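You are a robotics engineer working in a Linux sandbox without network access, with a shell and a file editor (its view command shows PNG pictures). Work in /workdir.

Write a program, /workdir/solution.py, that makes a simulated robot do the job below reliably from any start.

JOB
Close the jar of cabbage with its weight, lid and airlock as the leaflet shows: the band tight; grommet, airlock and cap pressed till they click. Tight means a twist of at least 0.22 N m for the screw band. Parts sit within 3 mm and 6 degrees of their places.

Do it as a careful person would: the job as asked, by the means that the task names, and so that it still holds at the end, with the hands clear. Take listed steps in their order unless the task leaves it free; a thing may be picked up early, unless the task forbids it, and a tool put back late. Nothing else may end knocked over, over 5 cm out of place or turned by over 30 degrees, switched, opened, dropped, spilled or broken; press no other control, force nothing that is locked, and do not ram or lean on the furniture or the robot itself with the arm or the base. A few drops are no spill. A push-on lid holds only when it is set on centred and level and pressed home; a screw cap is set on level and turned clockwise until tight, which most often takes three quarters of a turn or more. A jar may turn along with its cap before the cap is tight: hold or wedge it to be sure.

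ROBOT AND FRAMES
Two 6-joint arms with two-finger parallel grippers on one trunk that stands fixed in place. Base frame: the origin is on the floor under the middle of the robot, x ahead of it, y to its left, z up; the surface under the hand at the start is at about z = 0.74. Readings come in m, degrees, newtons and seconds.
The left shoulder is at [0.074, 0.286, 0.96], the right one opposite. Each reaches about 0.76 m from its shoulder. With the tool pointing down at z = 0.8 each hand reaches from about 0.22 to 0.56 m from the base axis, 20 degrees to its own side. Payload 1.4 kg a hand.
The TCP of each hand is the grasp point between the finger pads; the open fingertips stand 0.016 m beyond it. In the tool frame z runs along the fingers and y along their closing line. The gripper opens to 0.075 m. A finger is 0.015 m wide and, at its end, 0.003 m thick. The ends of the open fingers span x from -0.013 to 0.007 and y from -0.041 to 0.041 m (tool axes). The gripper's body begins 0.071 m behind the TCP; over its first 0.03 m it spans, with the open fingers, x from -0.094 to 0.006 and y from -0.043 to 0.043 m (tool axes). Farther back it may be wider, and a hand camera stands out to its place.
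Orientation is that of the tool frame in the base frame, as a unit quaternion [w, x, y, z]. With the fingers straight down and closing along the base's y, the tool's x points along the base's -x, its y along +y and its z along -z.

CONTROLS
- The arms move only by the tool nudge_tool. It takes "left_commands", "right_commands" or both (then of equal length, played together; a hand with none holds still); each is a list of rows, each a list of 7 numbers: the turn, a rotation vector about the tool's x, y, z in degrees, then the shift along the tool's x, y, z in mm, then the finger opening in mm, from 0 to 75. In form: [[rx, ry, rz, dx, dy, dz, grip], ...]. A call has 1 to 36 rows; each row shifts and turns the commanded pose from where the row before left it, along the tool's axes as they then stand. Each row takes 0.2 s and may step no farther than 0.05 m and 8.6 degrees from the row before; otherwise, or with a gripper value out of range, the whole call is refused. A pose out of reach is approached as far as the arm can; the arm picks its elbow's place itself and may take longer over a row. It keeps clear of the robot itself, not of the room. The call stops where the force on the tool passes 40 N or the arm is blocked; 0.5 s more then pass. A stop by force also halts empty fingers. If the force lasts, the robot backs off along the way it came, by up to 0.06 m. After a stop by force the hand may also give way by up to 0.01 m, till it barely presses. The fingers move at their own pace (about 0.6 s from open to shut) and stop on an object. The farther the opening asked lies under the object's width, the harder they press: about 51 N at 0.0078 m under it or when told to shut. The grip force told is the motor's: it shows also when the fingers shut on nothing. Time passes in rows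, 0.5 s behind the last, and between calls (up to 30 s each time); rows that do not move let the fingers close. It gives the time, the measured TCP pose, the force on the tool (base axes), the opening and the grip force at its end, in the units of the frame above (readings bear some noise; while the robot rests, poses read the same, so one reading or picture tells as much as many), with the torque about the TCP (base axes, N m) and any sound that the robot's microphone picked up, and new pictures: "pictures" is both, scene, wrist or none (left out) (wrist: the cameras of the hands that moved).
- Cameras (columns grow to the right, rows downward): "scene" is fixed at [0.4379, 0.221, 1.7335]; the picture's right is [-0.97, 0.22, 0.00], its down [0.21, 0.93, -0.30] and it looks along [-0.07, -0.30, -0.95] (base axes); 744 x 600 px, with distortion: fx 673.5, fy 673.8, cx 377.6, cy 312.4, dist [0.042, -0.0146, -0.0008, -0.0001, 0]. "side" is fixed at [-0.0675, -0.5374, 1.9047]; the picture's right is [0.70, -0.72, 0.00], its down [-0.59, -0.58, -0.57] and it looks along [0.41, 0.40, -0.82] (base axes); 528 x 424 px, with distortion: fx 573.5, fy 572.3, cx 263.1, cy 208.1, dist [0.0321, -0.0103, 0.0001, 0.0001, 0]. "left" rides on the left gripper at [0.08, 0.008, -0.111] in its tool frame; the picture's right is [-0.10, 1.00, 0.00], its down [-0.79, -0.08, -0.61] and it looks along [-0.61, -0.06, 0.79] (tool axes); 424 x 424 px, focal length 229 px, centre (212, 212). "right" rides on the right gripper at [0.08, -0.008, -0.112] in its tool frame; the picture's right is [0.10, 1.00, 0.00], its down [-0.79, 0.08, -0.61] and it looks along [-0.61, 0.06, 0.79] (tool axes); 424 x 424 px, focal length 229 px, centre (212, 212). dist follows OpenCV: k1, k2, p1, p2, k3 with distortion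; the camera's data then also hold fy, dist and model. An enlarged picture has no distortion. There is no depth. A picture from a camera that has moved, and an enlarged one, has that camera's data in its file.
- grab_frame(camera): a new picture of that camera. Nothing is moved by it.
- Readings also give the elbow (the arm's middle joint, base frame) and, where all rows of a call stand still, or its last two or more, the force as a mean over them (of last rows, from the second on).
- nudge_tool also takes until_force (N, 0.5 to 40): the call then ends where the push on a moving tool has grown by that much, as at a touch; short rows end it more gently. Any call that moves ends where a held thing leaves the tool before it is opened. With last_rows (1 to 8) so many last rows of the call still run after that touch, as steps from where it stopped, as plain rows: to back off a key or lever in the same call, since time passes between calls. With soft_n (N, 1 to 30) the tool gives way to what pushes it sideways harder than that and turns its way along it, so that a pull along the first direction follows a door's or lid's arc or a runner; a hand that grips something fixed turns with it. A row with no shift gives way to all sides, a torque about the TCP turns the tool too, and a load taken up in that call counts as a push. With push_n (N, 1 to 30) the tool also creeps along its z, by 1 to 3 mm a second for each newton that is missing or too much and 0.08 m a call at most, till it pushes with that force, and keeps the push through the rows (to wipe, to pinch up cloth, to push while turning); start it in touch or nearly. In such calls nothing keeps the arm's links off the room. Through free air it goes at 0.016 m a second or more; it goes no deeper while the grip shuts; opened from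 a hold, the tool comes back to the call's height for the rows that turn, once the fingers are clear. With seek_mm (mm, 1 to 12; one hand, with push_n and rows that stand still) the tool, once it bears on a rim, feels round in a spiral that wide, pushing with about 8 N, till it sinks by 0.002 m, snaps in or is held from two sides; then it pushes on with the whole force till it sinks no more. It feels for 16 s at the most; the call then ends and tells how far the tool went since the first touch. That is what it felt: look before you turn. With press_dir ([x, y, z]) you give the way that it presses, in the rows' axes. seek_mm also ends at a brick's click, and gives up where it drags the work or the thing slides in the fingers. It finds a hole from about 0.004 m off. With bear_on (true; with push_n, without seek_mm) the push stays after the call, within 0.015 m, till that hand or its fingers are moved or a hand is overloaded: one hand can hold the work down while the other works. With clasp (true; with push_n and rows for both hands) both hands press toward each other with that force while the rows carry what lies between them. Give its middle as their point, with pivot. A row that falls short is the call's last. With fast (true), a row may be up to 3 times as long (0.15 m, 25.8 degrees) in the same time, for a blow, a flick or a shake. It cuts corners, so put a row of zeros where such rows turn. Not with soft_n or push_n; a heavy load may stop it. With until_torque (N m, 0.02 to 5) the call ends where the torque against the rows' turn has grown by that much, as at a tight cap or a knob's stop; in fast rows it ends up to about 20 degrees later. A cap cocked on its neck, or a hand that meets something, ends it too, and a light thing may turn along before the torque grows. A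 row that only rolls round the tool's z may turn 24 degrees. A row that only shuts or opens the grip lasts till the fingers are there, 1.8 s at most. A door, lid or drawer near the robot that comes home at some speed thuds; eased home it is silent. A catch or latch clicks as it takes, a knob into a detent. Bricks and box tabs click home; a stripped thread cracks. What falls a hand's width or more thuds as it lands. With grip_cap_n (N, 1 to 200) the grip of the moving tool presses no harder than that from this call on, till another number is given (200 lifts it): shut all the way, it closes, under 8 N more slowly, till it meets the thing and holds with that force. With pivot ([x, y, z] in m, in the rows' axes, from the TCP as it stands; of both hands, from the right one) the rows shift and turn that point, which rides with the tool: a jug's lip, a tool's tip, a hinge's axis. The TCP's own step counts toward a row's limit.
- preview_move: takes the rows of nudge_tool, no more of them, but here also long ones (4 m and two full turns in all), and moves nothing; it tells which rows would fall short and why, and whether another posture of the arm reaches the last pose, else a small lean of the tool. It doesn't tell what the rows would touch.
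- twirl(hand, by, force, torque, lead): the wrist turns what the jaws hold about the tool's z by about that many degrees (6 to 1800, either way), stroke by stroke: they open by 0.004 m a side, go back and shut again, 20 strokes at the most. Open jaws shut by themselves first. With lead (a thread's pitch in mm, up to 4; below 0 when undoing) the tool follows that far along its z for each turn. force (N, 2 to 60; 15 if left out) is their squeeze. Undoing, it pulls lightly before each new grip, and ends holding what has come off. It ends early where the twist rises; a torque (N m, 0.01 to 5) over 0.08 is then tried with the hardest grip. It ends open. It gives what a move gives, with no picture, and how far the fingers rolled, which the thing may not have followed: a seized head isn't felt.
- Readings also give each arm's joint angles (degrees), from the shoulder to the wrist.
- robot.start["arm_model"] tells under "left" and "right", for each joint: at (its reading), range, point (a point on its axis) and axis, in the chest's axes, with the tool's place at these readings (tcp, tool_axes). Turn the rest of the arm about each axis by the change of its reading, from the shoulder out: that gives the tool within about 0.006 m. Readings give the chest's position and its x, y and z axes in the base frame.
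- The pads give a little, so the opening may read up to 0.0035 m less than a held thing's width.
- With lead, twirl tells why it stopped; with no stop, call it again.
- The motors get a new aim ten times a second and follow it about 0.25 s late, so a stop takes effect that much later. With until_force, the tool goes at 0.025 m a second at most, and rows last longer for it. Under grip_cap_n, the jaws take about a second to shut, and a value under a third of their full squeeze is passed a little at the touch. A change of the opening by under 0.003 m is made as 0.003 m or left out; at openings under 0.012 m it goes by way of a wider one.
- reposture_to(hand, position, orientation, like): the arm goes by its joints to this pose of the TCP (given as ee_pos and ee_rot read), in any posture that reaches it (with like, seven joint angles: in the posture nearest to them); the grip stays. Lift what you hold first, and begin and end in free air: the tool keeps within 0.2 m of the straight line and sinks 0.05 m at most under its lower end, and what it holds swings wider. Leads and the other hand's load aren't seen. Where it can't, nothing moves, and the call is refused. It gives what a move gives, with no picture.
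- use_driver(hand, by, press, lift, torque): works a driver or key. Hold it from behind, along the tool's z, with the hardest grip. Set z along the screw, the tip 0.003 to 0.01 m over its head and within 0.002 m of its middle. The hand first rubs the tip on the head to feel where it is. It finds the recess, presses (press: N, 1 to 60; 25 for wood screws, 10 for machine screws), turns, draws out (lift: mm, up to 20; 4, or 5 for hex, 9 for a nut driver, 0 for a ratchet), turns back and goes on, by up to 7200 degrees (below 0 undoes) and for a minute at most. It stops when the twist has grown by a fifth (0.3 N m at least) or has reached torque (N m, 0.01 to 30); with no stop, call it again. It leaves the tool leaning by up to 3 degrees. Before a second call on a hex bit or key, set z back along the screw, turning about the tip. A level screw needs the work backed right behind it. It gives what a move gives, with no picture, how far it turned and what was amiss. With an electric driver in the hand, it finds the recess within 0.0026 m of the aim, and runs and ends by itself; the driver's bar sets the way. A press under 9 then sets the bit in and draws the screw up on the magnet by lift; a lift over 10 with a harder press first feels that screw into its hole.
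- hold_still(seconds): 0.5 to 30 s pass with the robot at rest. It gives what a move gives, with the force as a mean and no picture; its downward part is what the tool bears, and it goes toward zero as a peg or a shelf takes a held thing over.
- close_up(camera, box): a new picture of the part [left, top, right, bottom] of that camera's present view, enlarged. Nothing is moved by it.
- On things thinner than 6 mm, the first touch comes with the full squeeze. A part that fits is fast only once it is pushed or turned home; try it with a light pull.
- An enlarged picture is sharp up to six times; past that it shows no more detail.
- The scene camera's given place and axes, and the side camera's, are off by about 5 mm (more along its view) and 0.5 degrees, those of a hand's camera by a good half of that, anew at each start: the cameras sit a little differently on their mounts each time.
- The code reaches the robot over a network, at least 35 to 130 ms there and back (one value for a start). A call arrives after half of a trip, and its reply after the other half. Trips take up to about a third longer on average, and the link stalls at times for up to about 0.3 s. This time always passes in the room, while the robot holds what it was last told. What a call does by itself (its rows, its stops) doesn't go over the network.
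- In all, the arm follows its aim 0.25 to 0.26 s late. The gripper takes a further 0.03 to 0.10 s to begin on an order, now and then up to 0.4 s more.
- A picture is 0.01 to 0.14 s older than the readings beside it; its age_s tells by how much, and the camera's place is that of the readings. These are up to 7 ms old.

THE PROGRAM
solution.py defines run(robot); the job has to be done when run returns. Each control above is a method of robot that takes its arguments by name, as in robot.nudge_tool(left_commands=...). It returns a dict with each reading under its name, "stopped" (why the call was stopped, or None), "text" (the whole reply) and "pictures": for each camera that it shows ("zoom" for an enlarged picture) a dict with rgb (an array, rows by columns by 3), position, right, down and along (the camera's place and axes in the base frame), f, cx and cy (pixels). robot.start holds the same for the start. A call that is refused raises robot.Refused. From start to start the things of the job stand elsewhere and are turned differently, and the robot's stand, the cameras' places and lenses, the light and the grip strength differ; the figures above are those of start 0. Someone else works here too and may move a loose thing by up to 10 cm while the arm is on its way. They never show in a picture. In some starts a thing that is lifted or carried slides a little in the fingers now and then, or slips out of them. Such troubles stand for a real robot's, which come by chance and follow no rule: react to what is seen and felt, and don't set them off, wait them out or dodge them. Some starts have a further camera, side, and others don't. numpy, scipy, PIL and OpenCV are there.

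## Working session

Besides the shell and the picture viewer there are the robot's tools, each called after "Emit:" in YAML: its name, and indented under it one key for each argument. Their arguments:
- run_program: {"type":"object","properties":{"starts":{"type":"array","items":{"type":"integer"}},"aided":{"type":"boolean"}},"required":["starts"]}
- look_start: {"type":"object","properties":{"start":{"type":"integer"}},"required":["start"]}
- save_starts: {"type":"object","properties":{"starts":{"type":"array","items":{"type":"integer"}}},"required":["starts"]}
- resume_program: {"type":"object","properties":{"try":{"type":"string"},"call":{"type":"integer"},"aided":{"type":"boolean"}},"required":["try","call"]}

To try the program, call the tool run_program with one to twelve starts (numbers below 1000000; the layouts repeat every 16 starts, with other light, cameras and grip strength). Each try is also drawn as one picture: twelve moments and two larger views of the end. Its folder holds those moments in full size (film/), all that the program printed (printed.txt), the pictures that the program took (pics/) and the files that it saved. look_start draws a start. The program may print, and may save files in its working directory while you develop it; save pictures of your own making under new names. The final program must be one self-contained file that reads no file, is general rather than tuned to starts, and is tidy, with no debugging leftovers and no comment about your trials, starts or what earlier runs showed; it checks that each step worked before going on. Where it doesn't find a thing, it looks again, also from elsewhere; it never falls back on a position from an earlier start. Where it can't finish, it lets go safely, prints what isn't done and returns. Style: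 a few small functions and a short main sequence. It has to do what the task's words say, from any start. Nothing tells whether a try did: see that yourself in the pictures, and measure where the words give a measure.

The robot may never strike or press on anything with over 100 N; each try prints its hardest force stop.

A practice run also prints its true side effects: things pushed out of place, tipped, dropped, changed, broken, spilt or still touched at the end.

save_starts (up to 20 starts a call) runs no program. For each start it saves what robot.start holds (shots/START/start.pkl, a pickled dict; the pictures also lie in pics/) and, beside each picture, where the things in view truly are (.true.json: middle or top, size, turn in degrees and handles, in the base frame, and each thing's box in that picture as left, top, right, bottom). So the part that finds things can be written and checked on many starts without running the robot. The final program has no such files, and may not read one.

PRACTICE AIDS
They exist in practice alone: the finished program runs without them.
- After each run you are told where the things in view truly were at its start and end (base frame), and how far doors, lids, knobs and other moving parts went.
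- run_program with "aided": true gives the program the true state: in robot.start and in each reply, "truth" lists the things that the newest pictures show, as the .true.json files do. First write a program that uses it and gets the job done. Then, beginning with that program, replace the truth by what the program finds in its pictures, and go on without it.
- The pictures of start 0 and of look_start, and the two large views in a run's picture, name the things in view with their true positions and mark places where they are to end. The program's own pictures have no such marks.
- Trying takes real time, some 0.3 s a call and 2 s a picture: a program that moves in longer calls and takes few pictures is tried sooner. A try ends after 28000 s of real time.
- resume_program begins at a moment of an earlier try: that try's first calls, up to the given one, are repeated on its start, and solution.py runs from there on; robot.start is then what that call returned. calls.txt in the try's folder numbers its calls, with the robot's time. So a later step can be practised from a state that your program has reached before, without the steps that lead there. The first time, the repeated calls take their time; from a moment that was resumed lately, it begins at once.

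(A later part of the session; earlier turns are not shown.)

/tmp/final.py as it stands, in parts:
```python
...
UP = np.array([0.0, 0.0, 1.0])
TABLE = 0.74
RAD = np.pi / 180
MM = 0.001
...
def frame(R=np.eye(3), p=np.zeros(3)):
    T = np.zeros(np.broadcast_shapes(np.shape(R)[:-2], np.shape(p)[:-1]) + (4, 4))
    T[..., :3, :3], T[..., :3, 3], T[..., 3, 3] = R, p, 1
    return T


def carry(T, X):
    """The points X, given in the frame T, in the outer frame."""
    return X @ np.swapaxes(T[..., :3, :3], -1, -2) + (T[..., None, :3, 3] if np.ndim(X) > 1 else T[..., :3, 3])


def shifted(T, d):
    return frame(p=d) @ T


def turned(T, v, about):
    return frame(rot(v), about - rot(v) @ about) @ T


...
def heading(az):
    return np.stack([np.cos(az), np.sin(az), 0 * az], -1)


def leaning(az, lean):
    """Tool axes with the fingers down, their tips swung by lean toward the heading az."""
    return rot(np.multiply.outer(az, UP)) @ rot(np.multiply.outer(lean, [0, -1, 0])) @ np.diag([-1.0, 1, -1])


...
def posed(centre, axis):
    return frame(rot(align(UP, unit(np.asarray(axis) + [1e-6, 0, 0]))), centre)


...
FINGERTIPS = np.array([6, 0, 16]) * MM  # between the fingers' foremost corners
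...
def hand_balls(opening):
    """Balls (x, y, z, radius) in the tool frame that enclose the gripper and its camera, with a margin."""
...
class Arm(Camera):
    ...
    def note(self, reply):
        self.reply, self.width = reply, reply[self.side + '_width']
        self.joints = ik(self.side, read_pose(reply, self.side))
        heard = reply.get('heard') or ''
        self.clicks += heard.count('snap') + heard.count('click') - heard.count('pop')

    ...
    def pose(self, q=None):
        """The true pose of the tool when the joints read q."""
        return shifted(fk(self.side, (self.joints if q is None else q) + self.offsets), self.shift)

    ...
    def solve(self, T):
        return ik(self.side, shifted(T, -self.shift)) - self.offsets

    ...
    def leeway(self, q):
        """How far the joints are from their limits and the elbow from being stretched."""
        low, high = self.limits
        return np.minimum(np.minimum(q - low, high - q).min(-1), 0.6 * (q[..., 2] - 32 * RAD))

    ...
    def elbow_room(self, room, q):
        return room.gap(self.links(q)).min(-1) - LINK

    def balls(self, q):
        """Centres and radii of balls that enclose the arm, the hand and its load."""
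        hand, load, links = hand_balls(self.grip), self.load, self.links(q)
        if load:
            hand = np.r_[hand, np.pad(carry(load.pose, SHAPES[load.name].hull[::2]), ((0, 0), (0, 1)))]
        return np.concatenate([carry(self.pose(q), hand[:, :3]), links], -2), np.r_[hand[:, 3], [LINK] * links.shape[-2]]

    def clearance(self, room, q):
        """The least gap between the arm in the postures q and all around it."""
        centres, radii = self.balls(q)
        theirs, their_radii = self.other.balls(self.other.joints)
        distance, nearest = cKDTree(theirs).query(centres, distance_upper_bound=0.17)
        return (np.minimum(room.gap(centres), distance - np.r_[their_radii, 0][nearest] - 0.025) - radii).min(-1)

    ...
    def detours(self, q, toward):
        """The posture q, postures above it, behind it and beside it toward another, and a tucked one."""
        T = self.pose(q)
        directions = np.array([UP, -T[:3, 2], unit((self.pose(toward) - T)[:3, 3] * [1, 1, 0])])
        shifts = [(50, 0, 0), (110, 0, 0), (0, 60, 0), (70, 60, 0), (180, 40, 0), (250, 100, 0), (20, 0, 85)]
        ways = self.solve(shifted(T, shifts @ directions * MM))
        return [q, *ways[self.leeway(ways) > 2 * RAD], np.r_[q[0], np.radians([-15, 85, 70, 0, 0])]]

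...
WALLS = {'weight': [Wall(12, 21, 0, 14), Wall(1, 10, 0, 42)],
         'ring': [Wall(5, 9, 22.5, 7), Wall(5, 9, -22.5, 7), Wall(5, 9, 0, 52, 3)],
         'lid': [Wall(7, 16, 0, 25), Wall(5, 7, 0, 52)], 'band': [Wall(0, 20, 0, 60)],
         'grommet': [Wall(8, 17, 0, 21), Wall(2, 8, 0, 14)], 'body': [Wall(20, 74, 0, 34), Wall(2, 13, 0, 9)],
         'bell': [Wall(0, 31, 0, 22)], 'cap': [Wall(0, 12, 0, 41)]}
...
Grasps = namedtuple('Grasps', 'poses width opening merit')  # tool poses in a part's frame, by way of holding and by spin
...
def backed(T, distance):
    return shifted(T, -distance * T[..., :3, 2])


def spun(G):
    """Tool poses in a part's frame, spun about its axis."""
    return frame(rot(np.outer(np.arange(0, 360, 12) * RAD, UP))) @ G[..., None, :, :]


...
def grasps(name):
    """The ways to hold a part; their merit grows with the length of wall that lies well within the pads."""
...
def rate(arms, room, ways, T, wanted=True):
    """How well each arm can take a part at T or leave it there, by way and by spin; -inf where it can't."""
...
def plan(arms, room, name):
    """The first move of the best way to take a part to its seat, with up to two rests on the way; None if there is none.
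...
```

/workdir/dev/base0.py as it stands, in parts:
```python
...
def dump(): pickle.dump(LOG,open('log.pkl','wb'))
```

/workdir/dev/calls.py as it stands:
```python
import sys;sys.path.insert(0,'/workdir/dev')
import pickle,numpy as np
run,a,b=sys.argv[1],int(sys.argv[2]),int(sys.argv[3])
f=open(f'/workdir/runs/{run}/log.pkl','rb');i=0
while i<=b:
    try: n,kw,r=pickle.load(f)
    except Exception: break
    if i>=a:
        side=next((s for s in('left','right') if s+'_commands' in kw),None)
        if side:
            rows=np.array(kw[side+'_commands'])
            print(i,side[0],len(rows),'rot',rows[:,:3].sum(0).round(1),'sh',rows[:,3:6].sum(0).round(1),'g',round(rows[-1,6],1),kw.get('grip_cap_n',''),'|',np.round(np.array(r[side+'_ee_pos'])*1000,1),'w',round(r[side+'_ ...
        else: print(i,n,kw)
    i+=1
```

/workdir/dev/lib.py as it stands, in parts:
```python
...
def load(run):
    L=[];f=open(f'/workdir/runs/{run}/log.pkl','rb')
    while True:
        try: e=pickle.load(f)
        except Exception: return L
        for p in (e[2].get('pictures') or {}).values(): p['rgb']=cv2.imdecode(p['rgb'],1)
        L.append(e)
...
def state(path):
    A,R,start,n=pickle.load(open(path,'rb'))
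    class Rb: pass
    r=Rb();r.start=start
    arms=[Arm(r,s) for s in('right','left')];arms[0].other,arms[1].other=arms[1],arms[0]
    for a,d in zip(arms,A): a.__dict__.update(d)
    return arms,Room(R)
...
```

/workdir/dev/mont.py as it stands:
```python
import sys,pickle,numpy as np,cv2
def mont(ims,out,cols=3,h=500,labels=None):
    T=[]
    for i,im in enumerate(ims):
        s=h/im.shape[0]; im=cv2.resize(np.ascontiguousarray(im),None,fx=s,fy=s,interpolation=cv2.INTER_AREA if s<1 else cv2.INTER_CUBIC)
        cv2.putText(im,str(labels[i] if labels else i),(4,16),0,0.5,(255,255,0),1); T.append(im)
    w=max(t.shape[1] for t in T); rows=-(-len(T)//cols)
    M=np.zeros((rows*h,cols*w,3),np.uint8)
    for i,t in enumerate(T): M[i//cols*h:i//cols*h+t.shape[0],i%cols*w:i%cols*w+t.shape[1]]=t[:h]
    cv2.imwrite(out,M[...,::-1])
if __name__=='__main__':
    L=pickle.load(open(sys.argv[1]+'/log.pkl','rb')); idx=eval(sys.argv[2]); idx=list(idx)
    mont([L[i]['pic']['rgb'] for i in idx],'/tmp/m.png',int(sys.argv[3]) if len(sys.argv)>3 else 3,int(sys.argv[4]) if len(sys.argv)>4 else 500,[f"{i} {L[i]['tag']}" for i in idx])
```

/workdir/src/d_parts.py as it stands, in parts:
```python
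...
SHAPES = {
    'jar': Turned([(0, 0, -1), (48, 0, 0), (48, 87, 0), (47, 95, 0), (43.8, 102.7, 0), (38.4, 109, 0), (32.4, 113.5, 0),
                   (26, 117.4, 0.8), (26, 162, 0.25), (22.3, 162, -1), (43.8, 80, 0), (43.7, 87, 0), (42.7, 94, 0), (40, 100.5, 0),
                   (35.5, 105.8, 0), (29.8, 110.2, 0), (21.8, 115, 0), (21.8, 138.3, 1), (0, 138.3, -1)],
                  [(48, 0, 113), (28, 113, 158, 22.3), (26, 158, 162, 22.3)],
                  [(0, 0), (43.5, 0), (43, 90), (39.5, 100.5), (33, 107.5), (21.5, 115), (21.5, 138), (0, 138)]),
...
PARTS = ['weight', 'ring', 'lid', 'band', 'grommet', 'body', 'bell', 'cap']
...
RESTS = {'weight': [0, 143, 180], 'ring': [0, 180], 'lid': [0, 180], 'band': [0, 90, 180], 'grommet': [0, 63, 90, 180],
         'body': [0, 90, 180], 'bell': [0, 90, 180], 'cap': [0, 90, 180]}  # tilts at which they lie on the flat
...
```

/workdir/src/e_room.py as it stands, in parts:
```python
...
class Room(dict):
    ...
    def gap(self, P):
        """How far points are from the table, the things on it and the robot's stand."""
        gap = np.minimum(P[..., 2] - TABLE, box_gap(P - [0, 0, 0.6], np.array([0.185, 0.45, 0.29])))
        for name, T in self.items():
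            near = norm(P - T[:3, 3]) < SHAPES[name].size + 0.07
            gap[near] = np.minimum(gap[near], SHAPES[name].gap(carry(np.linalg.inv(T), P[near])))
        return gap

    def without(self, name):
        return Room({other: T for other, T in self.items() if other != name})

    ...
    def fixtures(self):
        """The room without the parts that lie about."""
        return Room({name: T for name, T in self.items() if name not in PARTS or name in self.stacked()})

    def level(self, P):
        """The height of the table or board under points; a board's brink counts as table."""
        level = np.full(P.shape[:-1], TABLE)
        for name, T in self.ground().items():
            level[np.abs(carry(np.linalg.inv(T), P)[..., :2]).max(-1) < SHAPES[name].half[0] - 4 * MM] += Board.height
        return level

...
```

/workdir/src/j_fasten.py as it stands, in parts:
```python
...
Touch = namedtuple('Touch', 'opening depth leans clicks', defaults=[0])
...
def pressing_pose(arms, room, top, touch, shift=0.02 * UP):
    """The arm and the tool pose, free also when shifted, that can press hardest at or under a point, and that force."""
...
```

```bash
cd /workdir; python3 dev/calls.py 056_start151 612 668 | cut -c1-150 | awk 'NR<9 || NR>24' | head -n 42; cat > dev/h2.py <<'E'
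exec(open('/workdir/dev/lib.py').read())
arms,room=state('/workdir/runs/056_start151/state_grommet.pkl');L=load('056_start151')
arm=next(a for a in arms if a.side=='left');arm.other.note(L[642][2]);arm.grip=0;del room['grommet']
for n in (615,623,636,640,641,642,650,660):
    arm.note(L[n][2]);c,r=arm.balls(arm.joints)
    g={k:round(float((SHAPES[k].gap(carry(np.linalg.inv(T),c))-r).min())*1000) for k,T in room.items()}
    print(n,(arm.joints/RAD).round(),arm.pose()[:3,3]*1000,round(arm.clearance(room,arm.joints)*1000,1),{k:v for k,v in g.items() if v<15},round(arm.leeway(arm.joints)/RAD,1))
arm.note(L[642][2]);rest=np.radians([80,-15,95,70,0,0])
for q in arm.detours(arm.joints,rest): print((q/RAD).round(),(arm.clearance(room,np.linspace(arm.joints,q,12))*1000).round())
E
python3 dev/h2.py
```

```text
612 close_up {'camera': 'right', 'box': [0, 0, 424, 424]}
613 close_up {'camera': 'right', 'box': [168, 107, 244, 183]}
614 r 36 rot [ 79.7   3.3 112.9] sh [  16.1 -629.3 -343.7] g 0.0  | [ 107.5 -559.5 1081. ] w 0.7 0.0 [0.2, -0.3, -0.4]  
615 l 36 rot [ 75.6  -4.9 105.5] sh [ -31.7 -670.1  -18.7] g 0.0  | [ 210.8   33.6 1119.7] w 0.0 43.0 [0.0, -0.9, 0.3]  
616 l 19 rot [-52.6 -16.2 -74.7] sh [ 23.  -83.1 328.9] g 0.0  | [374.4 -50.6 827. ] w 0.0 42.8 [0.3, -2.6, -0.5]  
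617 close_up {'camera': 'left', 'box': [0, 0, 424, 424]}
618 close_up {'camera': 'left', 'box': [146, 28, 263, 146]}
619 l 6 rot [-0.   0.  -0.3] sh [34.6  4.  27.5] g 0.0  | [375.3 -47.9 785.8] w 0.0 43.4 [-0.1, -0.3, 1.1]  
636 l 1 rot [-0.4 -0.1  0.7] sh [ 1.3  8.1 -1.9] g 0.0  | [349.7 -30.7 758.8] w 0.0 42.9 [3.4, -1.1, 5.3]  
637 l 2 rot [ 1.3 -0.  -4. ] sh [ -5.3 -17.7   4.6] g 0.0  | [351.4 -29.8 758.4] w 0.0 43.1 [-0.5, 2.5, 3.6]  
638 l 6 rot [ 1.1 -1.7 -0.4] sh [-35.7  -6.3 -20.9] g 0.0  | [349.1 -26.  778.5] w 0.0 42.9 [-0.1, 0.7, 0.2]  
639 l 1 rot [ 0.3  0.  -1.2] sh [-6.8 -4.3 -7.9] g 0.0  | [350.4 -28.4 787.9] w 0.0 42.6 [1.3, 0.8, 0.2]  
640 l 1 rot [-0.7 -0.5  0.6] sh [-0.4  1.1  2.1] g 0.0  | [352.1 -29.6 794.3] w 0.0 42.5 [-0.6, 1.5, -0.9]  
641 r 1 rot [-0.2  0.4 -0.6] sh [3.4 1.7 4.4] g 0.0  | [ 107.  -558.4 1079.4] w 0.7 0.1 [0.0, -0.9, 1.2]  
642 l 1 rot [-0.1 -0.4 -0.3] sh [-5.6 -2.2 -3.1] g 0.0  | [352.6 -29.5 799.3] w 0.0 43.3 [0.6, 2.5, 1.3]  
643 r 1 rot [-0.1  0.1  0. ] sh [ 1.8 -0.3  0.8] g 0.0  | [ 106.5 -558.3 1079.1] w 0.7 0.1 [0.6, -0.2, 0.5]  
644 l 1 rot [-0.2 -0.4 -0.1] sh [-4.5 -0.4 -2.4] g 0.0  | [353.6 -29.3 802.8] w 0.0 43.2 [0.0, 1.0, -0.5]  
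645 r 1 rot [0.1 0.1 0.1] sh [ 0.3 -0.5  0.2] g 0.0  | [ 106.2 -557.9 1078.6] w 0.7 0.0 [0.6, 0.0, 1.3]  
646 l 1 rot [-0.2 -0.1  0.1] sh [-3.5 -0.6 -1.2] g 0.0  | [353.8 -29.2 804.5] w 0.0 42.3 [0.1, 0.7, -0.1]  
647 r 1 rot [-0.  0.  0.] sh [ 0.6 -0.2  0.2] g 0.0  | [ 106.1 -557.9 1078.5] w 0.7 0.1 [0.6, -0.7, 1.1]  
648 l 1 rot [-0.2 -0.1  0.1] sh [-1.6 -0.1 -0.7] g 0.0  | [354.2 -29.3 808.4] w 0.0 43.2 [0.7, 0.7, 0.0]  
649 r 1 rot [ 0. -0.  0.] sh [ 0.1 -0.1  0.1] g 0.0  | [ 106.1 -557.9 1078.5] w 0.7 0.0 [0.6, 0.6, 0.7]  
650 l 1 rot [-0.1 -0.1  0.2] sh [-3.5 -0.4 -1.9] g 0.0  | [354.4 -29.2 810.4] w 0.0 42.9 [0.1, -0.2, -0.9]  
651 r 1 rot [-0.   0.2  0. ] sh [ 0. -0.  0.] g 0.0  | [ 106.  -557.9 1078.4] w 0.7 0.2 [0.4, -1.0, 0.5]  
652 l 1 rot [-0.1 -0.1  0.2] sh [-1.8 -0.1 -0.9] g 0.0  | [355.7 -31.8 817.6] w 0.0 43.0 [-0.2, -1.7, 0.1]  
653 r 1 rot [-0. -0. -0.] sh [ 0.1 -0.1  0.1] g 0.0  | [ 105.9 -557.7 1078. ] w 0.7 0.1 [0.4, -0.7, 1.1]  
654 l 1 rot [ 0.   0.1 -0.1] sh [-5.7 -2.8 -4.5] g 0.0  | [356.1 -33.4 823.8] w 0.0 43.2 [0.5, -1.7, 0.1]  
655 r 1 rot [0.  0.  0.1] sh [ 0.4 -0.1  0.2] g 0.0  | [ 105.8 -557.7 1078. ] w 0.7 0.0 [-0.2, -0.2, 1.0]  
656 l 1 rot [ 0.1 -0.3  0. ] sh [-4.8 -1.5 -4. ] g 0.0  | [357.4 -33.4 828. ] w 0.0 43.1 [0.0, 0.6, 0.3]  
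657 r 1 rot [-0.  0. -0.] sh [ 0.  -0.1 -0. ] g 0.0  | [ 105.8 -557.7 1077.9] w 0.7 0.0 [0.6, 0.0, 0.6]  
658 l 1 rot [-0.2 -0.1  0.1] sh [-4.1 -0.9 -1.4] g 0.0  | [357.5 -33.1 829.7] w 0.0 43.5 [0.4, 0.8, -1.3]  
659 r 1 rot [ 0.1  0.1 -0. ] sh [0.  0.  0.1] g 0.0  | [ 105.6 -557.4 1077.7] w 0.7 0.2 [0.3, 0.2, 1.1]  
660 l 1 rot [-0.3  0.   0. ] sh [-1.6  0.2 -0.7] g 0.0  | [357.9 -32.4 833.2] w 0.0 43.0 [-0.3, 2.1, -0.6]  
661 r 1 rot [0. 0. 0.] sh [ 0.4 -0.1  0. ] g 0.0  | [ 105.3 -557.  1076.8] w 0.7 0.0 [1.1, -1.5, -0.1]  
662 l 1 rot [-0.2 -0.3  0.3] sh [-3.4  0.2 -1.2] g 0.0  | [357.4 -31.1 835.8] w 0.0 43.4 [-0.2, 0.9, -0.8]  
663 r 1 rot [-0.1  0.1  0. ] sh [ 0.8 -0.2  0.6] g 0.0  | [ 104.2 -557.3 1076. ] w 0.7 0.0 [0.1, -0.3, 1.1]  
664 l 36 rot [26.  17.1 48.6] sh [  -3.8  347.7 -321.6] g 0.0  | [ 331.8  253.1 1121.9] w 0.0 43.1 [-0.9, 0.2, 1.0]  
665 l 22 rot [-48.8   6.2 -74.8] sh [ 43.  421.4  13.5] g 0.0  | [ 104.8  560.4 1085.7] w 0.0 42.9 [1.1, 1.3, 0.4]  
666 close_up {'camera': 'scene', 'box': [269, 278, 461, 469]}
667 close_up {'camera': 'scene', 'box': [0, 0, 744, 600]}
668 close_up {'camera': 'scene', 'box': [316, 332, 372, 389]}
615 [-62.  -8.  83.  70.   6. -10.] [ 212.2    29.44 1119.15] 214.5 {} 18.1
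623 [ -61.   65.   59.   71.   54. -109.] [376.5  -44.49 781.14] -1.8 {'jar': -2, 'ring': 14, 'band': 10} 8.9
636 [ -63.   61.   74.   63.   54. -116.] [349.18 -29.18 756.29] -15.1 {'jar': 6} 2.5
640 [ -63.   58.   71.   70.   54. -116.] [351.74 -28.37 791.59] 3.2 {'jar': 3} 1.5
641 [ -63.   58.   71.   70.   54. -116.] [351.84 -28.47 791.69] 3.2 {'jar': 3} 1.6
642 [ -63.   58.   70.   72.   55. -117.] [352.26 -28.31 796.56] 2.7 {'jar': 3} 0.9
650 [ -63.   58.   67.   75.   55. -117.] [354.13 -28.12 807.59] 1.2 {'jar': 1} 0.7
660 [ -63.   58.   62.   81.   55. -118.] [357.81 -31.59 830.26] 0.8 {'jar': 1} 0.3
[ -63.   58.   70.   72.   55. -117.] [3. 3. 3. 3. 3. 3. 3. 3. 3. 3. 3. 3.]
[ -62.   39.  101.   58.   55. -115.] [ 3.  1. -0. -0.  1.  3.  6. 10.  7.  4. -0. -4.]
[-63. -15.  85.  70.   0.   0.] [  3.   8. -13.  21.  69. 113. 126. 144. 165. 189. 213. 237.]
```

```bash
cd /workdir; cat > dev/h3.py <<'E'
exec(open('/workdir/dev/lib.py').read())
def sample(rng):
    while True:
        run=rng.choice(sorted(glob.glob('/workdir/runs/056_start*')));name=str(rng.choice(PARTS))
        if not os.path.exists(f'{run}/state_{name}.pkl'): continue
        arms,room=state(f'{run}/state_{name}.pkl');others=room.without(name)
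        tilt=rng.choice([t for t in RESTS[name] if (name,t)!=('body',0) and (name,t) not in (('band',90),('cap',90))]);axis=np.sin(tilt*RAD)*heading(rng.uniform(0,7))+np.cos(tilt*RAD)*UP
        way=heading(rng.uniform(0,2*np.pi));gap=rng.choice([1,8,20])*MM
        T=posed(np.r_[room['jar'][:2,3],0]+.04*way,axis);T=shifted(T,UP*(TABLE-carry(T,SHAPES[name].hull)[:,2].min()))
        while SHAPES['jar'].gap(carry(np.linalg.inv(room['jar'])@T,SHAPES[name].hull)).min()<gap: T=shifted(T,way*MM)
        P=carry(T,SHAPES[name].hull)
        if min(SHAPES[k].gap(carry(np.linalg.inv(S),P)).min() for k,S in others.items())<0: continue
        room[name]=T;return run,name,int(tilt),gap,T
def world(s):
    arms,room=state(f'{s[0]}/state_{s[1]}.pkl');room[s[1]]=s[4];return arms,room
if __name__=='__main__':
    rng=np.random.default_rng(int(sys.argv[1]));out=[]
    for i in range(110):
        s=sample(rng);arms,room=world(s);name=s[1]
        here=np.isfinite(rate(arms,room.without(name),grasps(name),room[name])).any()
        out.append((s,here,here and plan(arms,room,name) is not None))
    pickle.dump(out,open(f'/workdir/dev/hem{sys.argv[1]}.pkl','wb'))
E
time (timeout 560 python3 dev/h3.py 0 & timeout 560 python3 dev/h3.py 1; wait); python3 - <<'E'
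import pickle,collections
O=pickle.load(open('/workdir/dev/hem0.pkl','rb'))+pickle.load(open('/workdir/dev/hem1.pkl','rb'))
for key in (lambda s:(s[1],s[2]),lambda s:round(s[3]*1000)):
    C=collections.defaultdict(lambda:[0,0,0])
    for s,h,p in O: c=C[key(s)];c[0]+=1;c[1]+=int(not h);c[2]+=int(not p)
    print(sorted(C.items()))
E
```

```text
real	9m20.024s
user	18m5.628s
sys	0m21.033s
Traceback (most recent call last):
  File "<stdin>", line 2, in <module>
FileNotFoundError: [Errno 2] No such file or directory: '/workdir/dev/hem0.pkl'
```

```bash
cd /workdir; export OMP_NUM_THREADS=1 OPENBLAS_NUM_THREADS=1; python3 - <<'E'
s=open('/workdir/dev/h3.py').read()
s=s[:s.index("if __name__")]+'''if __name__=='__main__':
    rng=np.random.default_rng(int(sys.argv[1]));out=[];t0=time.time()
    while len(out)<150 and time.time()-t0<400:
        s=sample(rng);arms,room=world(s);name=s[1]
        out.append((s,int(np.isfinite(rate(arms,room.without(name),grasps(name),room[name])).sum())))
        pickle.dump(out,open(f'/workdir/dev/hem{sys.argv[1]}.pkl','wb'))
'''
open('/workdir/dev/h3.py','w').write(s)
E
time (timeout 500 python3 dev/h3.py 0 & timeout 500 python3 dev/h3.py 1; wait); python3 - <<'E'
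import pickle,collections
O=pickle.load(open('/workdir/dev/hem0.pkl','rb'))+pickle.load(open('/workdir/dev/hem1.pkl','rb'));print(len(O))
for key in (lambda s:(s[1],s[2]),lambda s:round(s[3]*1000)):
    C=collections.defaultdict(lambda:[0,0])
    for s,h in O: c=C[key(s)];c[0]+=1;c[1]+=int(not h)
    print(sorted(C.items()))
E
```

```text
300
[(('band', 0), [18, 2]), (('band', 180), [16, 6]), (('bell', 0), [20, 8]), (('bell', 90), [8, 2]), (('bell', 180), [16, 2]), (('body', 90), [12, 1]), (('body', 180), [14, 1]), (('cap', 0), [21, 8]), (('cap', 180), [18, 4]), (('grommet', 0), [9, 3]), (('grommet', 63), [12, 6]), (('grommet', 90), [17, 4]), (('grommet', 180), [11, 7]), (('lid', 0), [17, 1]), (('lid', 180), [18, 7]), (('ring', 0), [18, 2]), (('ring', 180), [12, 12]), (('weight', 0), [15, 3]), (('weight', 143), [14, 5]), (('weight', 180), [14, 4])]
[(1, [97, 40]), (8, [107, 27]), (20, [96, 21])]
real	0m22.661s
user	0m41.829s
sys	0m2.406s
```

```bash
cd /workdir; export OMP_NUM_THREADS=1 OPENBLAS_NUM_THREADS=1; cat > dev/h4.py <<'E'
__name__='x'
exec(open('/workdir/dev/h3.py').read())
arms,room=state('/workdir/runs/056_start147/state_ring.pkl')
room=room.fixtures()
XY=[(x,y) for x in (.27,.35,.45,.55,.63) for y in (-.42,-.15,.0,.28,.45)]
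for name in PARTS:
    for tilt in RESTS[name]:
        r=''
        for x,y in XY:
            T=posed(np.array([x,y,0.]),np.sin(tilt*RAD)*heading(x*50+y*90)+np.cos(tilt*RAD)*UP);P=carry(T,SHAPES[name].hull);T=shifted(T,UP*(room.level(P).max()-P[:,2].min()))
            n=np.isfinite(rate(arms,room,grasps(name),T)).sum();r+=('.' if n==0 else str(min(9,1+n//10)))+(' ' if y==.45 else '')
        print(f'{name:8}{tilt:4}',r)
w=grasps('ring');lean=np.arctan2(-w.poses[:,0,2,0],-w.poses[:,0,2,2])/RAD
for wd in set(w.width): print(wd,sorted(set(lean[w.width==wd].round().astype(int).tolist())))
E
python3 dev/h4.py; cat dev/flip.py
```

```text
weight     0 99999 99999 99399 99999 9..99 
weight   143 94999 99999 98.99 99999 ....9 
weight   180 99999 99799 97299 99999 9..99 
ring       0 99999 99999 99199 99999 94.99 
ring     180 ..... ..... ..... ..... ..... 
lid        0 99999 99999 99199 99999 9..99 
lid      180 49955 97199 93.99 98299 9..99 
band       0 99999 99999 99399 99999 9..99 
band      90 94999 99999 99199 99999 9..99 
band     180 99999 99399 96299 99599 9..99 
grommet    0 99999 99999 99199 99999 9..99 
grommet   63 92999 99999 99399 99999 9..97 
grommet   90 92999 98999 99599 99999 9..98 
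grommet  180 89999 99999 99199 99999 9..99 
body       0 99999 99999 99999 99999 99.99 
body      90 96999 99999 99499 99999 95.99 
body     180 99999 99999 99999 99999 99.99 
bell       0 99999 99999 99599 99999 91.99 
bell      90 92999 96999 99299 99999 9..95 
bell     180 99999 99999 99399 99999 91.99 
cap        0 99999 99999 99199 99999 9..99 
cap       90 93999 99999 99199 99999 9..99 
cap      180 25533 65157 92199 85489 6..77 
0.052000000000000005 [-144, -138, -132, -126, -120, -114, -108, -102, -96, -90, -84, -78, -72, -66, -60, -54, -48, -42, -36, -30, -24, -18, -12, -6, 0, 6, 12, 18, 24, 30, 36, 42, 48, 54, 60, 66, 72, 78, 84, 90, 96, 102, 108, 114, 120, 126, 132, 138, 144]
0.007 [-24, -18, -12, -6, 0, 6, 12, 18, 24, 30, 36, 42, 48, 54, 60, 66]

_inst=install
def install(cell,name):
    room=cell.room;cell.part=name
    try:
        look_for(cell,name);ways,others=grasps(name),room.without(name);here=rate(cell.arms,others,ways,room[name])
        for tilt,drop in ((140,.004),(130,.015),(120,.02),(110,.03)):
            m=max([best_move(cell.arms,ways,here,rate(cell.arms,others,ways,T),T) for T in rests(others,name,[tilt],drop)],key=lambda m:m.value)
            print('FLIP',name,tilt,m.value)
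            if m.value>-np.inf:
                take(room,name,m);set_down(m.arm,room,[m.place]);break
    except Failed as e: cell.pause(e)
    print('FLIPPED')
    _inst(cell,name)
    if name=='band': raise Failed('end')
```

```bash
cd /workdir; export OMP_NUM_THREADS=1 OPENBLAS_NUM_THREADS=1; grep -h -A9 "FLIP ring" runs/054*/out.txt | cut -c1-140 | head -n 24; cat > dev/h5.py <<'E'
__name__='x'
exec(open('/workdir/dev/h3.py').read())
O=[s for s,h in pickle.load(open('/workdir/dev/hem0.pkl','rb'))+pickle.load(open('/workdir/dev/hem1.pkl','rb')) if not h and s[1:3]!=('ring',180)]
@cache
def rough(name):
    shape,ways=SHAPES[name],[]
    for wall in WALLS[name]:
        opening=min(wall.width+10,75)*MM
        line=np.arange(wall.low+.25,wall.high,.5)[:,None]*UP*MM-UP*shape.height/2
        for lean,side,height,depth in product(np.arange(-180,180,15)*RAD,(-30,-15,0,15,30),(.15,.5,.85),(2,6)):
            R=leaning(0.,lean)
            G=frame(R,line[int(height*len(line))]+R@[-np.clip(6*np.sin(lean),-2,3),wall.offset,depth-16]*MM)
            G=turned(G,side*RAD*R[:,0],line[int(height*len(line))]+R@[0,wall.offset*MM,0])
            if all((shape.gap(carry(backed(G,d),h[:,:3]))-h[:,3]).min()>MM for d,h in [(d,hand_balls(opening)) for d in (0,.01,.02)]): ways.append((G,wall.width*MM,opening,0))
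    G,w,o,m=map(np.array,zip(*ways));return Grasps(spun(G),w,o,m)
def sweeps(arms,room,name,opening):
    others=room.without(name);T=room[name];P=carry(T,SHAPES[name].hull);hand=hand_balls(opening);mid=T[:3,3];n=0
    az,lean=(v.ravel() for v in np.meshgrid(np.arange(-180,180,10)*RAD,np.arange(0,71,10)*RAD));R=leaning(az,lean)
    gap=lambda room,S:(room.gap(carry(S,hand[:,:3]))-hand[:,3]).min(-1)
    og=lambda Q:min(SHAPES[k].gap(carry(np.linalg.inv(S),Q)).min() for k,S in others.items())
    for way in heading(np.arange(24)*np.pi/12):
        g=[og(P+d*way) for d in (0,.01,.02,.035)]
        if min(g[1:])<min(g[0],3*MM)-MM or SHAPES['jar'].gap(carry(np.linalg.inv(room['jar']),P+.035*way)).min()<SHAPES['jar'].gap(carry(np.linalg.inv(room['jar']),P)).min()+.008: continue
        for extra in (.006,.012,.02):
            tip=np.r_[mid[:2],P[:,2].min()+.004]+way*(((P-mid)@way).min()-extra)
            S=frame(R,tip-R@FINGERTIPS);stops=np.array([S,shifted(S,.035*UP),shifted(S,way*(.02+extra)/2),shifted(S,way*(.03+extra))])
            ok=(gap(room,stops[:2]).min(0)>MM)&(gap(others,stops[2:]).min(0)>MM)
            for arm in arms:
                if ok.any(): q=arm.solve(stops[:,ok]);n+=(np.minimum(arm.leeway(q),4*arm.elbow_room(others,q)).min(0)>3*RAD).sum()
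    return n
k=int(sys.argv[1])
for s in O[k::2]:
    arms,room=world(s);name=s[1];d=(s[4]-room['jar'])[:2,3]
    r=np.isfinite(rate(arms,room.without(name),rough(name),room[name])).sum()
    try: top=np.r_[s[4][:2,3],carry(s[4],SHAPES[name].hull)[:,2].max()];pressing_pose(arms,room.without(name),top,Touch(0,0,(5,18,70)),.02*UP);t=1
    except Failed: t=0
    print(name,s[2],round(s[3]*1000),'az',round(np.degrees(np.arctan2(d[1],d[0]))),'jar',room['jar'][:2,3],'rough',r,'sweep',sweeps(arms,room,name,0),'top',t,flush=True)
E
time (timeout 550 python3 dev/h5.py 0 > /tmp/a.txt & timeout 550 python3 dev/h5.py 1 > /tmp/b.txt; wait); cat /tmp/a.txt /tmp/b.txt | awk '{n++; r=$(NF-4)>0; s=$(NF-2)>0; t=$NF>0; R+=r;S+=s;T+=t;A+=(r||s);B+=(r||t); if(!r||!s) print} END{print n,"rough",R,"sweep",S,"top",T,"r|s",A,"r|t",B}'
```

```text
FLIP ring 140 -inf
FLIP ring 130 -inf
FLIP ring 120 -inf
FLIP ring 110 1.307733387252518
  [186] aim ring 0.84 [-10.  271.2  18.5] t0 TRUE [-10. 269.  18.] t0
  [197] took ring width 5.8 18.8
  [208] lowered, left -3.0 [-2.3  0.1 -3.   0.6  0.4 -0.2]
FLIPPED
  [213] jar 0.55 [-0.03  0.07] [0.407, -0.085, 0.821] 157.0 0
  [218] recognise ring 2 sh 0.33 ev 0.2 riv 0.0 t28 [0.35 0.17]
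  [221] recognise ring 1 sh 0.80 ev 2.6 riv 1.3 t0 [0.34 0.17]
  [225] recognise ring 2 sh 0.86 ev 5.4 riv 1.7 t0 [0.34 0.17]
  [225] located ring [-62.8 252.4  18.9] t0 TRUE [-63. 253.  18.] t0
--
FLIP ring 140 -inf
FLIP ring 130 -inf
FLIP ring 120 -inf
FLIP ring 110 1.324325706955516
  [211] aim ring 0.93 [ 35.7 277.9  15.8] t1 TRUE [ 34. 275.  18.] t0
  [222] took ring width 7.8 11.9
  [230] lowered, left 0.2 [-0.8  0.2  0.2  0.2  0.1 -0.2]
FLIPPED
  [235] jar 0.55 [0.01 0.01] [0.478, -0.079, 0.821] -3.0 0
  [241] recognise ring 2 sh 0.34 ev 0.4 riv -0.0 t180 [0.51 0.15]
body 180 1 az 6 jar [ 0.57 -0.14] rough 0 sweep 0 top 1
grommet 0 1 az 10 jar [ 0.42 -0.06] rough 7 sweep 0 top 0
grommet 180 1 az 72 jar [0.49 0.03] rough 0 sweep 0 top 1
cap 0 1 az -26 jar [ 0.49 -0.03] rough 0 sweep 0 top 1
cap 0 1 az -40 jar [ 0.44 -0.02] rough 2 sweep 0 top 1
cap 0 1 az 24 jar [ 0.57 -0.14] rough 0 sweep 0 top 0
band 0 8 az -8 jar [ 0.52 -0.03] rough 0 sweep 0 top 1
cap 0 8 az -2 jar [0.49 0.03] rough 0 sweep 0 top 0
cap 0 1 az 25 jar [ 0.49 -0.03] rough 0 sweep 0 top 1
lid 180 8 az 41 jar [0.4  0.01] rough 21 sweep 0 top 1
grommet 180 1 az 27 jar [0.49 0.03] rough 0 sweep 0 top 0
grommet 63 8 az 31 jar [ 0.54 -0.13] rough 0 sweep 0 top 0
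grommet 63 1 az -153 jar [0.38 0.15] rough 0 sweep 0 top 1
weight 0 1 az 59 jar [ 0.57 -0.14] rough 0 sweep 0 top 0
band 180 8 az -22 jar [ 0.57 -0.14] rough 0 sweep 0 top 1
grommet 90 20 az -96 jar [0.4  0.01] rough 7 sweep 0 top 1
lid 180 8 az -170 jar [ 0.39 -0.07] rough 6 sweep 0 top 1
ring 0 1 az -26 jar [ 0.57 -0.14] rough 2 sweep 0 top 0
cap 0 1 az 87 jar [0.49 0.03] rough 0 sweep 0 top 1
bell 0 1 az -7 jar [ 0.42 -0.06] rough 4 sweep 0 top 1
weight 180 8 az 22 jar [ 0.52 -0.03] rough 0 sweep 0 top 1
weight 180 8 az -59 jar [ 0.49 -0.04] rough 3 sweep 0 top 1
weight 143 1 az 38 jar [ 0.4  -0.08] rough 0 sweep 0 top 1
ring 0 20 az -9 jar [ 0.49 -0.03] rough 8 sweep 0 top 1
grommet 63 1 az 90 jar [ 0.54 -0.13] rough 0 sweep 0 top 1
weight 0 1 az 34 jar [ 0.57 -0.14] rough 0 sweep 0 top 0
grommet 0 1 az -77 jar [ 0.4  -0.08] rough 6 sweep 0 top 0
weight 180 1 az -6 jar [ 0.39 -0.07] rough 17 sweep 0 top 1
lid 180 8 az 44 jar [ 0.54 -0.13] rough 0 sweep 0 top 1
weight 143 1 az -3 jar [0.4  0.01] rough 6 sweep 0 top 1
lid 180 20 az 31 jar [ 0.49 -0.03] rough 0 sweep 6 top 1
bell 0 8 az 34 jar [ 0.52 -0.03] rough 3 sweep 0 top 1
bell 0 20 az -5 jar [0.49 0.03] rough 0 sweep 0 top 1
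grommet 63 20 az 1 jar [0.49 0.03] rough 0 sweep 0 top 1
lid 0 8 az 42 jar [ 0.57 -0.14] rough 0 sweep 0 top 0
grommet 90 20 az 1 jar [0.49 0.03] rough 0 sweep 0 top 1
cap 0 1 az 30 jar [ 0.48 -0.05] rough 0 sweep 0 top 0
cap 180 1 az -7 jar [0.39 0.15] rough 2 sweep 0 top 0
cap 180 1 az 21 jar [0.49 0.03] rough 0 sweep 0 top 1
bell 0 1 az -49 jar [0.39 0.15] rough 22 sweep 0 top 1
grommet 180 8 az 26 jar [0.49 0.03] rough 0 sweep 0 top 0
bell 90 8 az -31 jar [ 0.57 -0.14] rough 0 sweep 0 top 1
bell 0 8 az -9 jar [ 0.42 -0.06] rough 10 sweep 0 top 1
bell 180 8 az 46 jar [0.39 0.15] rough 49 sweep 0 top 1
bell 0 8 az -159 jar [ 0.39 -0.08] rough 46 sweep 0 top 1
weight 143 1 az 69 jar [ 0.39 -0.07] rough 33 sweep 0 top 1
bell 0 1 az 31 jar [ 0.4  -0.08] rough 6 sweep 0 top 1
weight 0 1 az -3 jar [ 0.49 -0.04] rough 0 sweep 0 top 1
grommet 90 8 az 82 jar [ 0.44 -0.02] rough 0 sweep 0 top 1
lid 180 1 az 66 jar [ 0.54 -0.13] rough 0 sweep 0 top 1
bell 0 20 az 55 jar [ 0.57 -0.14] rough 6 sweep 0 top 1
band 180 20 az 52 jar [ 0.57 -0.14] rough 0 sweep 0 top 1
body 90 8 az 80 jar [ 0.54 -0.13] rough 11 sweep 0 top 1
grommet 180 20 az -18 jar [ 0.52 -0.03] rough 0 sweep 0 top 1
grommet 63 20 az -30 jar [ 0.52 -0.03] rough 11 sweep 0 top 1
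bell 90 1 az -52 jar [ 0.4  -0.08] rough 0 sweep 0 top 0
cap 180 1 az -38 jar [ 0.49 -0.03] rough 1 sweep 0 top 1
grommet 180 1 az 88 jar [ 0.49 -0.03] rough 0 sweep 0 top 0
grommet 63 8 az -17 jar [0.49 0.03] rough 0 sweep 0 top 1
grommet 0 1 az 104 jar [ 0.57 -0.14] rough 9 sweep 0 top 0
cap 0 8 az 24 jar [ 0.49 -0.03] rough 0 sweep 0 top 1
weight 143 1 az 98 jar [ 0.48 -0.08] rough 4 sweep 0 top 1
band 0 1 az -19 jar [0.4  0.01] rough 3 sweep 0 top 1
grommet 180 8 az -102 jar [ 0.57 -0.14] rough 1 sweep 0 top 1
weight 143 8 az -158 jar [ 0.39 -0.07] rough 10 sweep 0 top 1
grommet 90 8 az 37 jar [ 0.54 -0.13] rough 0 sweep 0 top 0
bell 180 1 az 35 jar [ 0.44 -0.02] rough 9 sweep 0 top 0
grommet 180 20 az -8 jar [0.38 0.15] rough 19 sweep 0 top 1
76 rough 39 sweep 9 top 58 r|s 40 r|t 64
real	4m26.750s
user	8m21.277s
sys	0m6.127s
```

```bash
cd /workdir; for s in 147 150 152 154; do echo "# $s"; sed -n '/===== bell/,/===== cap/p' runs/056_start$s/out.txt | grep -E "measure bell.*TRUE" | tail -n 4 | sed 's/.*\] at/at/; s/ *measure bell \[[^]]*\] moved \[[^]]*\]//' | cut -c1-80;  grep draw_along runs/056_start$s/bear.txt | cut -d' ' -f1,3,5- | cut -c1-75; done
```

```text
# 147
at [ -0.1  -1.7 229. ] t0 TRUE [ -2.  -1. 229.] t1
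at [ -0.3  -0.3 229. ] t0 TRUE [ -2.   0. 229.] t1
at [ -1.    1.7 199.9] t1 TRUE [ -1.   2. 199.] t0
at [ -0.7   1.  199.6] t1 TRUE [ -1.   1. 199.] t0
812 0.5 [-0.1 -0.6  4.7  0.1 -0.1 -0.1] [-1.4, 0.2, -0.2] [0.0, 0.01, -0.02
813 1.0 [-1.2 -1.5  3.2 -0.2  0.2  0.1] [-1.7, -2.8, -2.3] [0.04, -0.06, 0.
814 1.5 [-1.  -1.   1.6 -0.1  0.3  0.1] [0.3, -0.1, -0.4] [-0.04, -0.01, 0.
815 2.0 [-1.2 -0.7  0.8 -0.1  0.3  0.1] [-0.9, -0.4, 1.4] [0.05, 0.02, 0.02
816 2.5 [-1.2 -0.7  0.9 -0.1  0.3  0.1] [0.8, 2.2, 3.3] [0.01, 0.02, -0.02]
817 3.0 [-1.  -0.7  0.6 -0.1  0.3  0.1] [0.0, 1.3, 5.6] [0.0, 0.03, 0.02] 0
818 3.5 [-0.8  1.7 -0.1 -0.2  0.2  0.3] [-0.2, 0.1, 3.3] [-0.01, -0.01, 0.0
819 3.5 [-0.7  1.7 -0.  -0.2  0.2  0.3] [-0.1, 0.8, 3.7] [0.0, 0.0, -0.01] 
820 3.5 [-0.5  1.6  0.1  0.1  0.1  0.3] [1.5, 2.9, 5.4] [0.03, 0.04, 0.04] 
821 3.5 [-0.5  1.3 -0.  -0.   0.2  0.1] [0.2, 1.8, 4.7] [0.01, 0.01, -0.02]
822 3.5 [-0.4  1.3 -0.   0.1  0.1  0.3] [0.1, 2.2, 4.0] [-0.02, 0.02, -0.07
823 3.5 [-0.4  1.2  0.1  0.1  0.2  0.1] [0.5, 1.9, 4.0] [-0.05, 0.02, -0.02
824 3.5 [-0.5  1.   0.2  0.3  0.1  0.1] [-0.1, 2.6, 3.9] [0.0, 0.04, -0.04]
825 3.5 [-0.5  0.9  0.1  0.5  0.2  0.2] [0.7, 1.9, 4.3] [0.01, 0.01, -0.01]
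826 3.5 [-0.5  0.9  0.1  0.5  0.2  0.2] [-0.8, 1.7, 3.8] [-0.02, 0.03, -0.0
827 3.5 [-0.4  0.7  0.   0.4  0.2  0.1] [-1.3, 0.6, 2.8] [0.04, 0.01, -0.01
828 3.5 [-0.4  0.7  0.1  0.4  0.2  0.1] [-1.7, 0.5, 2.1] [0.05, -0.02, 0.02
829 3.5 [-0.3  0.6  0.1  0.4  0.2  0.1] [-1.5, 0.8, 2.2] [0.02, -0.03, -0.0
830 3 [-0.4  0.7  0.1  0.1 -0.   0. ] [-1.0, -1.3, 1.5] [-0.02, -0.01, -0.0
# 150
at [  0.5  -1.3 229. ] t0 TRUE [  0.  -1. 228.] t4
at [  0.3   0.1 228.3] t2 TRUE [  0.   0. 227.] t4
at [  2.1   1.8 200. ] t1 TRUE [  1.   1. 199.] t2
at [  1.2   1.  200.1] t1 TRUE [  1.   1. 199.] t0
1033 0.5 [-1.5 -0.6  8.4 -0.  -0.4  0.1] [-1.5, 0.4, -1.5] [0.01, -0.02, 0.
1034 1.0 [-0.9 -2.6  5.2 -0.6 -0.  -0.1] [1.0, -0.1, -0.1] [0.03, 0.04, -0.
1035 1.5 [-1.3 -3.3  1.3 -0.8  0.2 -0.2] [1.1, -0.5, 2.7] [-0.01, 0.01, -0.
1036 2.0 [-1.2 -3.9  0.9 -0.6 -0.3 -0.2] [-1.8, -0.6, 2.6] [-0.04, -0.03, -
1037 2.5 [-1.5 -3.3  0.9 -0.5 -0.4 -0.3] [0.9, 0.3, 4.7] [-0.03, 0.02, -0.0
1038 3.0 [-1.4 -2.9  0.5 -0.7 -0.4 -0.2] [0.8, -1.3, 4.9] [0.0, 0.0, -0.02]
1039 3.5 [ 3.1  0.9  0.   0.4 -0.9  0.1] [3.1, 0.6, 5.5] [-0.01, -0.02, -0.
1040 3.5 [ 3.4  1.3 -0.   0.5 -1.2  0. ] [2.4, 0.5, 5.2] [0.0, -0.01, -0.02
1041 3.5 [ 2.7  1.6 -0.2  0.5 -1.2  0.1] [-0.4, 0.7, 4.1] [0.04, -0.06, 0.0
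1042 3.5 [ 2.9  1.1 -0.2  0.5 -1.3  0. ] [0.9, 1.0, 4.4] [0.07, -0.01, -0.0
1043 3.5 [ 1.2 -0.1  0.   0.1 -0.9  0. ] [0.6, 0.2, 2.0] [0.04, -0.05, -0.0
1044 3.5 [ 1.   0.   0.1  0.1 -0.9  0. ] [1.3, 0.7, 3.0] [0.04, -0.04, 0.02
1045 3 [ 0.4  0.3 -0.   0.2 -0.5  0.1] [0.3, 0.2, 4.6] [0.02, -0.03, -0.02]
# 152
at [ -1.1   0.1 230.6] t1 TRUE [ -1.  -1. 229.] t2
at [ -1.9   0.8 231.4] t0 TRUE [ -2.   0. 230.] t2
at [ -2.3  -1.6 200.1] t0 TRUE [ -2.  -2. 199.] t0
at [ -1.6  -0.9 200.3] t0 TRUE [ -2.  -1. 199.] t0
1077 0.5 [ 0.2  0.   4.   0.  -0.   0. ] [2.6, 0.6, 1.0] [-0.02, -0.02, -0.
1078 1.0 [-1.2 -0.7  3.  -0.3  0.3  0.1] [0.3, 0.5, -0.3] [0.01, -0.03, -0.
1079 1.5 [-3.1 -1.9  1.9 -0.6  0.7 -0.1] [0.0, 0.2, 1.1] [-0.03, 0.01, 0.02
1080 2.0 [-2.8 -2.1  1.2 -0.5  0.7 -0.1] [1.8, 1.6, 1.5] [-0.02, 0.0, 0.0] 
1081 2.5 [-2.9 -2.2  0.4 -0.5  0.8 -0.1] [-1.1, 0.1, 1.0] [-0.01, 0.03, 0.0
1082 3.5 [-3.4 -1.7 -0.1 -0.6  0.8  0.1] [-2.1, -1.5, -2.5] [0.02, -0.04, -
1083 3.5 [-2.9 -1.5 -0.  -0.6  0.8  0.1] [0.9, -0.1, 2.5] [-0.01, 0.02, 0.0
1084 3.5 [-3.  -1.3 -0.2 -0.6  0.8  0.1] [-3.1, -1.5, -1.7] [0.01, -0.05, 0
1085 3.5 [-1.8 -1.9 -0.4 -0.4  0.6  0. ] [0.0, -0.3, 1.6] [-0.03, 0.03, 0.0
1086 3.5 [-1.7 -1.9 -0.6 -0.4  0.6  0. ] [-2.9, -0.4, -0.3] [0.03, -0.05, -
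1087 3.5 [-1.8 -1.5 -0.7 -0.4  0.6  0. ] [-2.4, -1.2, 0.5] [0.02, 0.01, 0.0
1088 3.5 [-0.6 -0.6 -0.3 -0.2  0.4  0.1] [-1.5, 0.4, 1.7] [-0.01, 0.02, 0.0
1089 3 [-2.1 -1.1 -0.1 -0.4  0.8  0.1] [-0.1, -0.4, -0.7] [-0.01, -0.01, -0
# 154
at [  2.    2.7 199.7] t1 TRUE [  2.   2. 199.] t3
at [  1.1   2.4 199.9] t0 TRUE [  1.   2. 199.] t0
at [  0.3   3.  199.9] t1 TRUE [  0.   3. 199.] t0
at [ -0.6   0.4 199.9] t1 TRUE [ -1.   0. 199.] t0
1046 0.5 [-1.2  0.8  2.9  0.1  0.4 -0. ] [-2.6, 1.6, -1.3] [0.01, -0.01, 0.
1047 1.0 [-1.   0.6  1.8  0.2  0.3  0. ] [-0.3, -0.4, 0.3] [-0.01, -0.04, 0
1048 1.5 [-2.6  1.1  0.7  0.2  0.6  0. ] [-1.6, -0.1, -1.4] [-0.02, -0.01, 
1049 2.0 [-2.1  1.2  0.5  0.3  0.5  0. ] [-0.9, 0.2, 1.2] [0.02, -0.05, -0.
1050 3.5 [ 1.5  2.2 -0.4  0.   0.1 -0. ] [0.2, 0.8, 3.0] [-0.01, -0.03, -0.
1051 3.5 [ 1.9  2.  -0.   0.3 -0.1  0.2] [2.9, -0.9, 5.3] [0.02, -0.01, 0.0
1052 3.5 [ 1.7  1.9 -0.2  0.4 -0.2  0.3] [1.5, -0.1, 3.0] [-0.02, 0.01, -0.
1053 3.5 [ 1.6  1.8 -0.1  0.5 -0.2  0.3] [2.9, -0.7, 3.9] [-0.02, 0.01, 0.0
1054 3.5 [ 1.5  1.6 -0.2  0.5 -0.4  0.3] [2.8, 1.3, 4.1] [0.03, -0.01, -0.0
1055 3.5 [ 1.4  1.6 -0.1  0.4 -0.3  0.3] [1.7, -0.4, 4.6] [0.0, -0.02, 0.01
1056 3.5 [ 1.1  1.1 -0.2  0.5 -0.4  0.3] [1.9, 0.8, 2.9] [-0.04, -0.02, -0.
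1057 3.5 [ 0.2  0.4  0.1  0.5 -0.1  0.2] [-0.3, -0.2, 1.6] [-0.04, -0.1, -0
1058 3 [ 0.6  1.4  0.2  0.2 -0.1  0.2] [1.4, -0.4, 0.9] [-0.02, -0.02, 0.01
1095 0.5 [-1.1  0.5  1.8  0.2  0.2 -0.3] [2.8, -1.3, 1.5] [0.0, 0.0, 0.0] 0
1096 1.0 [-1.7  1.   1.2  0.4  0.5 -0.1] [1.2, -1.5, 1.1] [-0.02, 0.0, -0.0
1097 1.5 [-1.3  1.4  0.5  0.2  0.3 -0.2] [-1.0, 1.4, -0.3] [-0.03, -0.02, -
1098 3.5 [ 0.2  1.2 -0.2 -0.   0.  -0.2] [0.5, -0.4, 2.9] [-0.02, -0.04, -0
1099 3.5 [ 0.2  1.3 -0.2 -0.   0.  -0.2] [0.9, -0.3, 3.2] [0.01, -0.03, 0.0
1100 3.5 [-0.   0.8 -0.4 -0.   0.1 -0.3] [-1.4, 0.3, 3.0] [-0.02, 0.01, -0.
1101 3 [ 0.4  0.9  0.3  0.  -0.  -0. ] [-0.8, 0.9, 0.3] [-0.01, 0.0, -0.02]
1134 0.5 [-2.6  1.1  3.7  0.2  0.6 -0.2] [-2.0, 1.7, -1.1] [-0.02, 0.0, -0.
1135 1.0 [-2.1  0.8  3.7  0.1  0.4 -0.2] [1.4, 0.4, 0.3] [-0.01, 0.02, -0.0
1136 1.5 [-3.3  1.4  0.8  0.4  0.8 -0.1] [-1.0, 0.9, -0.3] [0.0, 0.0, -0.04
1137 2.0 [-3.1  0.9  0.6  0.3  0.6 -0.1] [1.3, -0.7, 1.9] [0.01, 0.01, 0.05
1138 3.5 [ 0.3  3.7 -0.4  0.5 -0.1  0.2] [0.5, 1.6, 2.4] [0.0, 0.0, 0.02] 0
1139 3.5 [-0.1  3.3 -0.6  0.5 -0.1  0.3] [0.1, 0.3, 1.7] [-0.01, -0.04, -0.
1140 3.5 [-1.3  2.7 -0.2  0.6  0.1  0.3] [0.0, 0.3, 1.0] [-0.02, -0.03, 0.0
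1141 3.5 [-1.   2.1 -0.5  0.7  0.3  0.3] [-2.2, 2.2, 0.1] [0.0, -0.09, -0.0
1142 3.5 [-0.9  1.8 -0.5  0.7  0.2  0.2] [1.3, 0.4, 4.0] [0.02, 0.01, -0.01
1143 3.5 [-1.   1.6 -0.5  0.7  0.2  0.2] [-0.3, 1.8, 2.3] [0.01, 0.02, -0.0
1144 3.5 [-0.6  0.5 -0.5  0.3 -0.   0.2] [0.4, 0.5, 2.4] [0.03, 0.02, -0.01
1145 3 [ 0.2  1.1  0.5  0.2 -0.2  0.1] [2.5, -0.7, 5.2] [0.01, 0.03, 0.02] 
```

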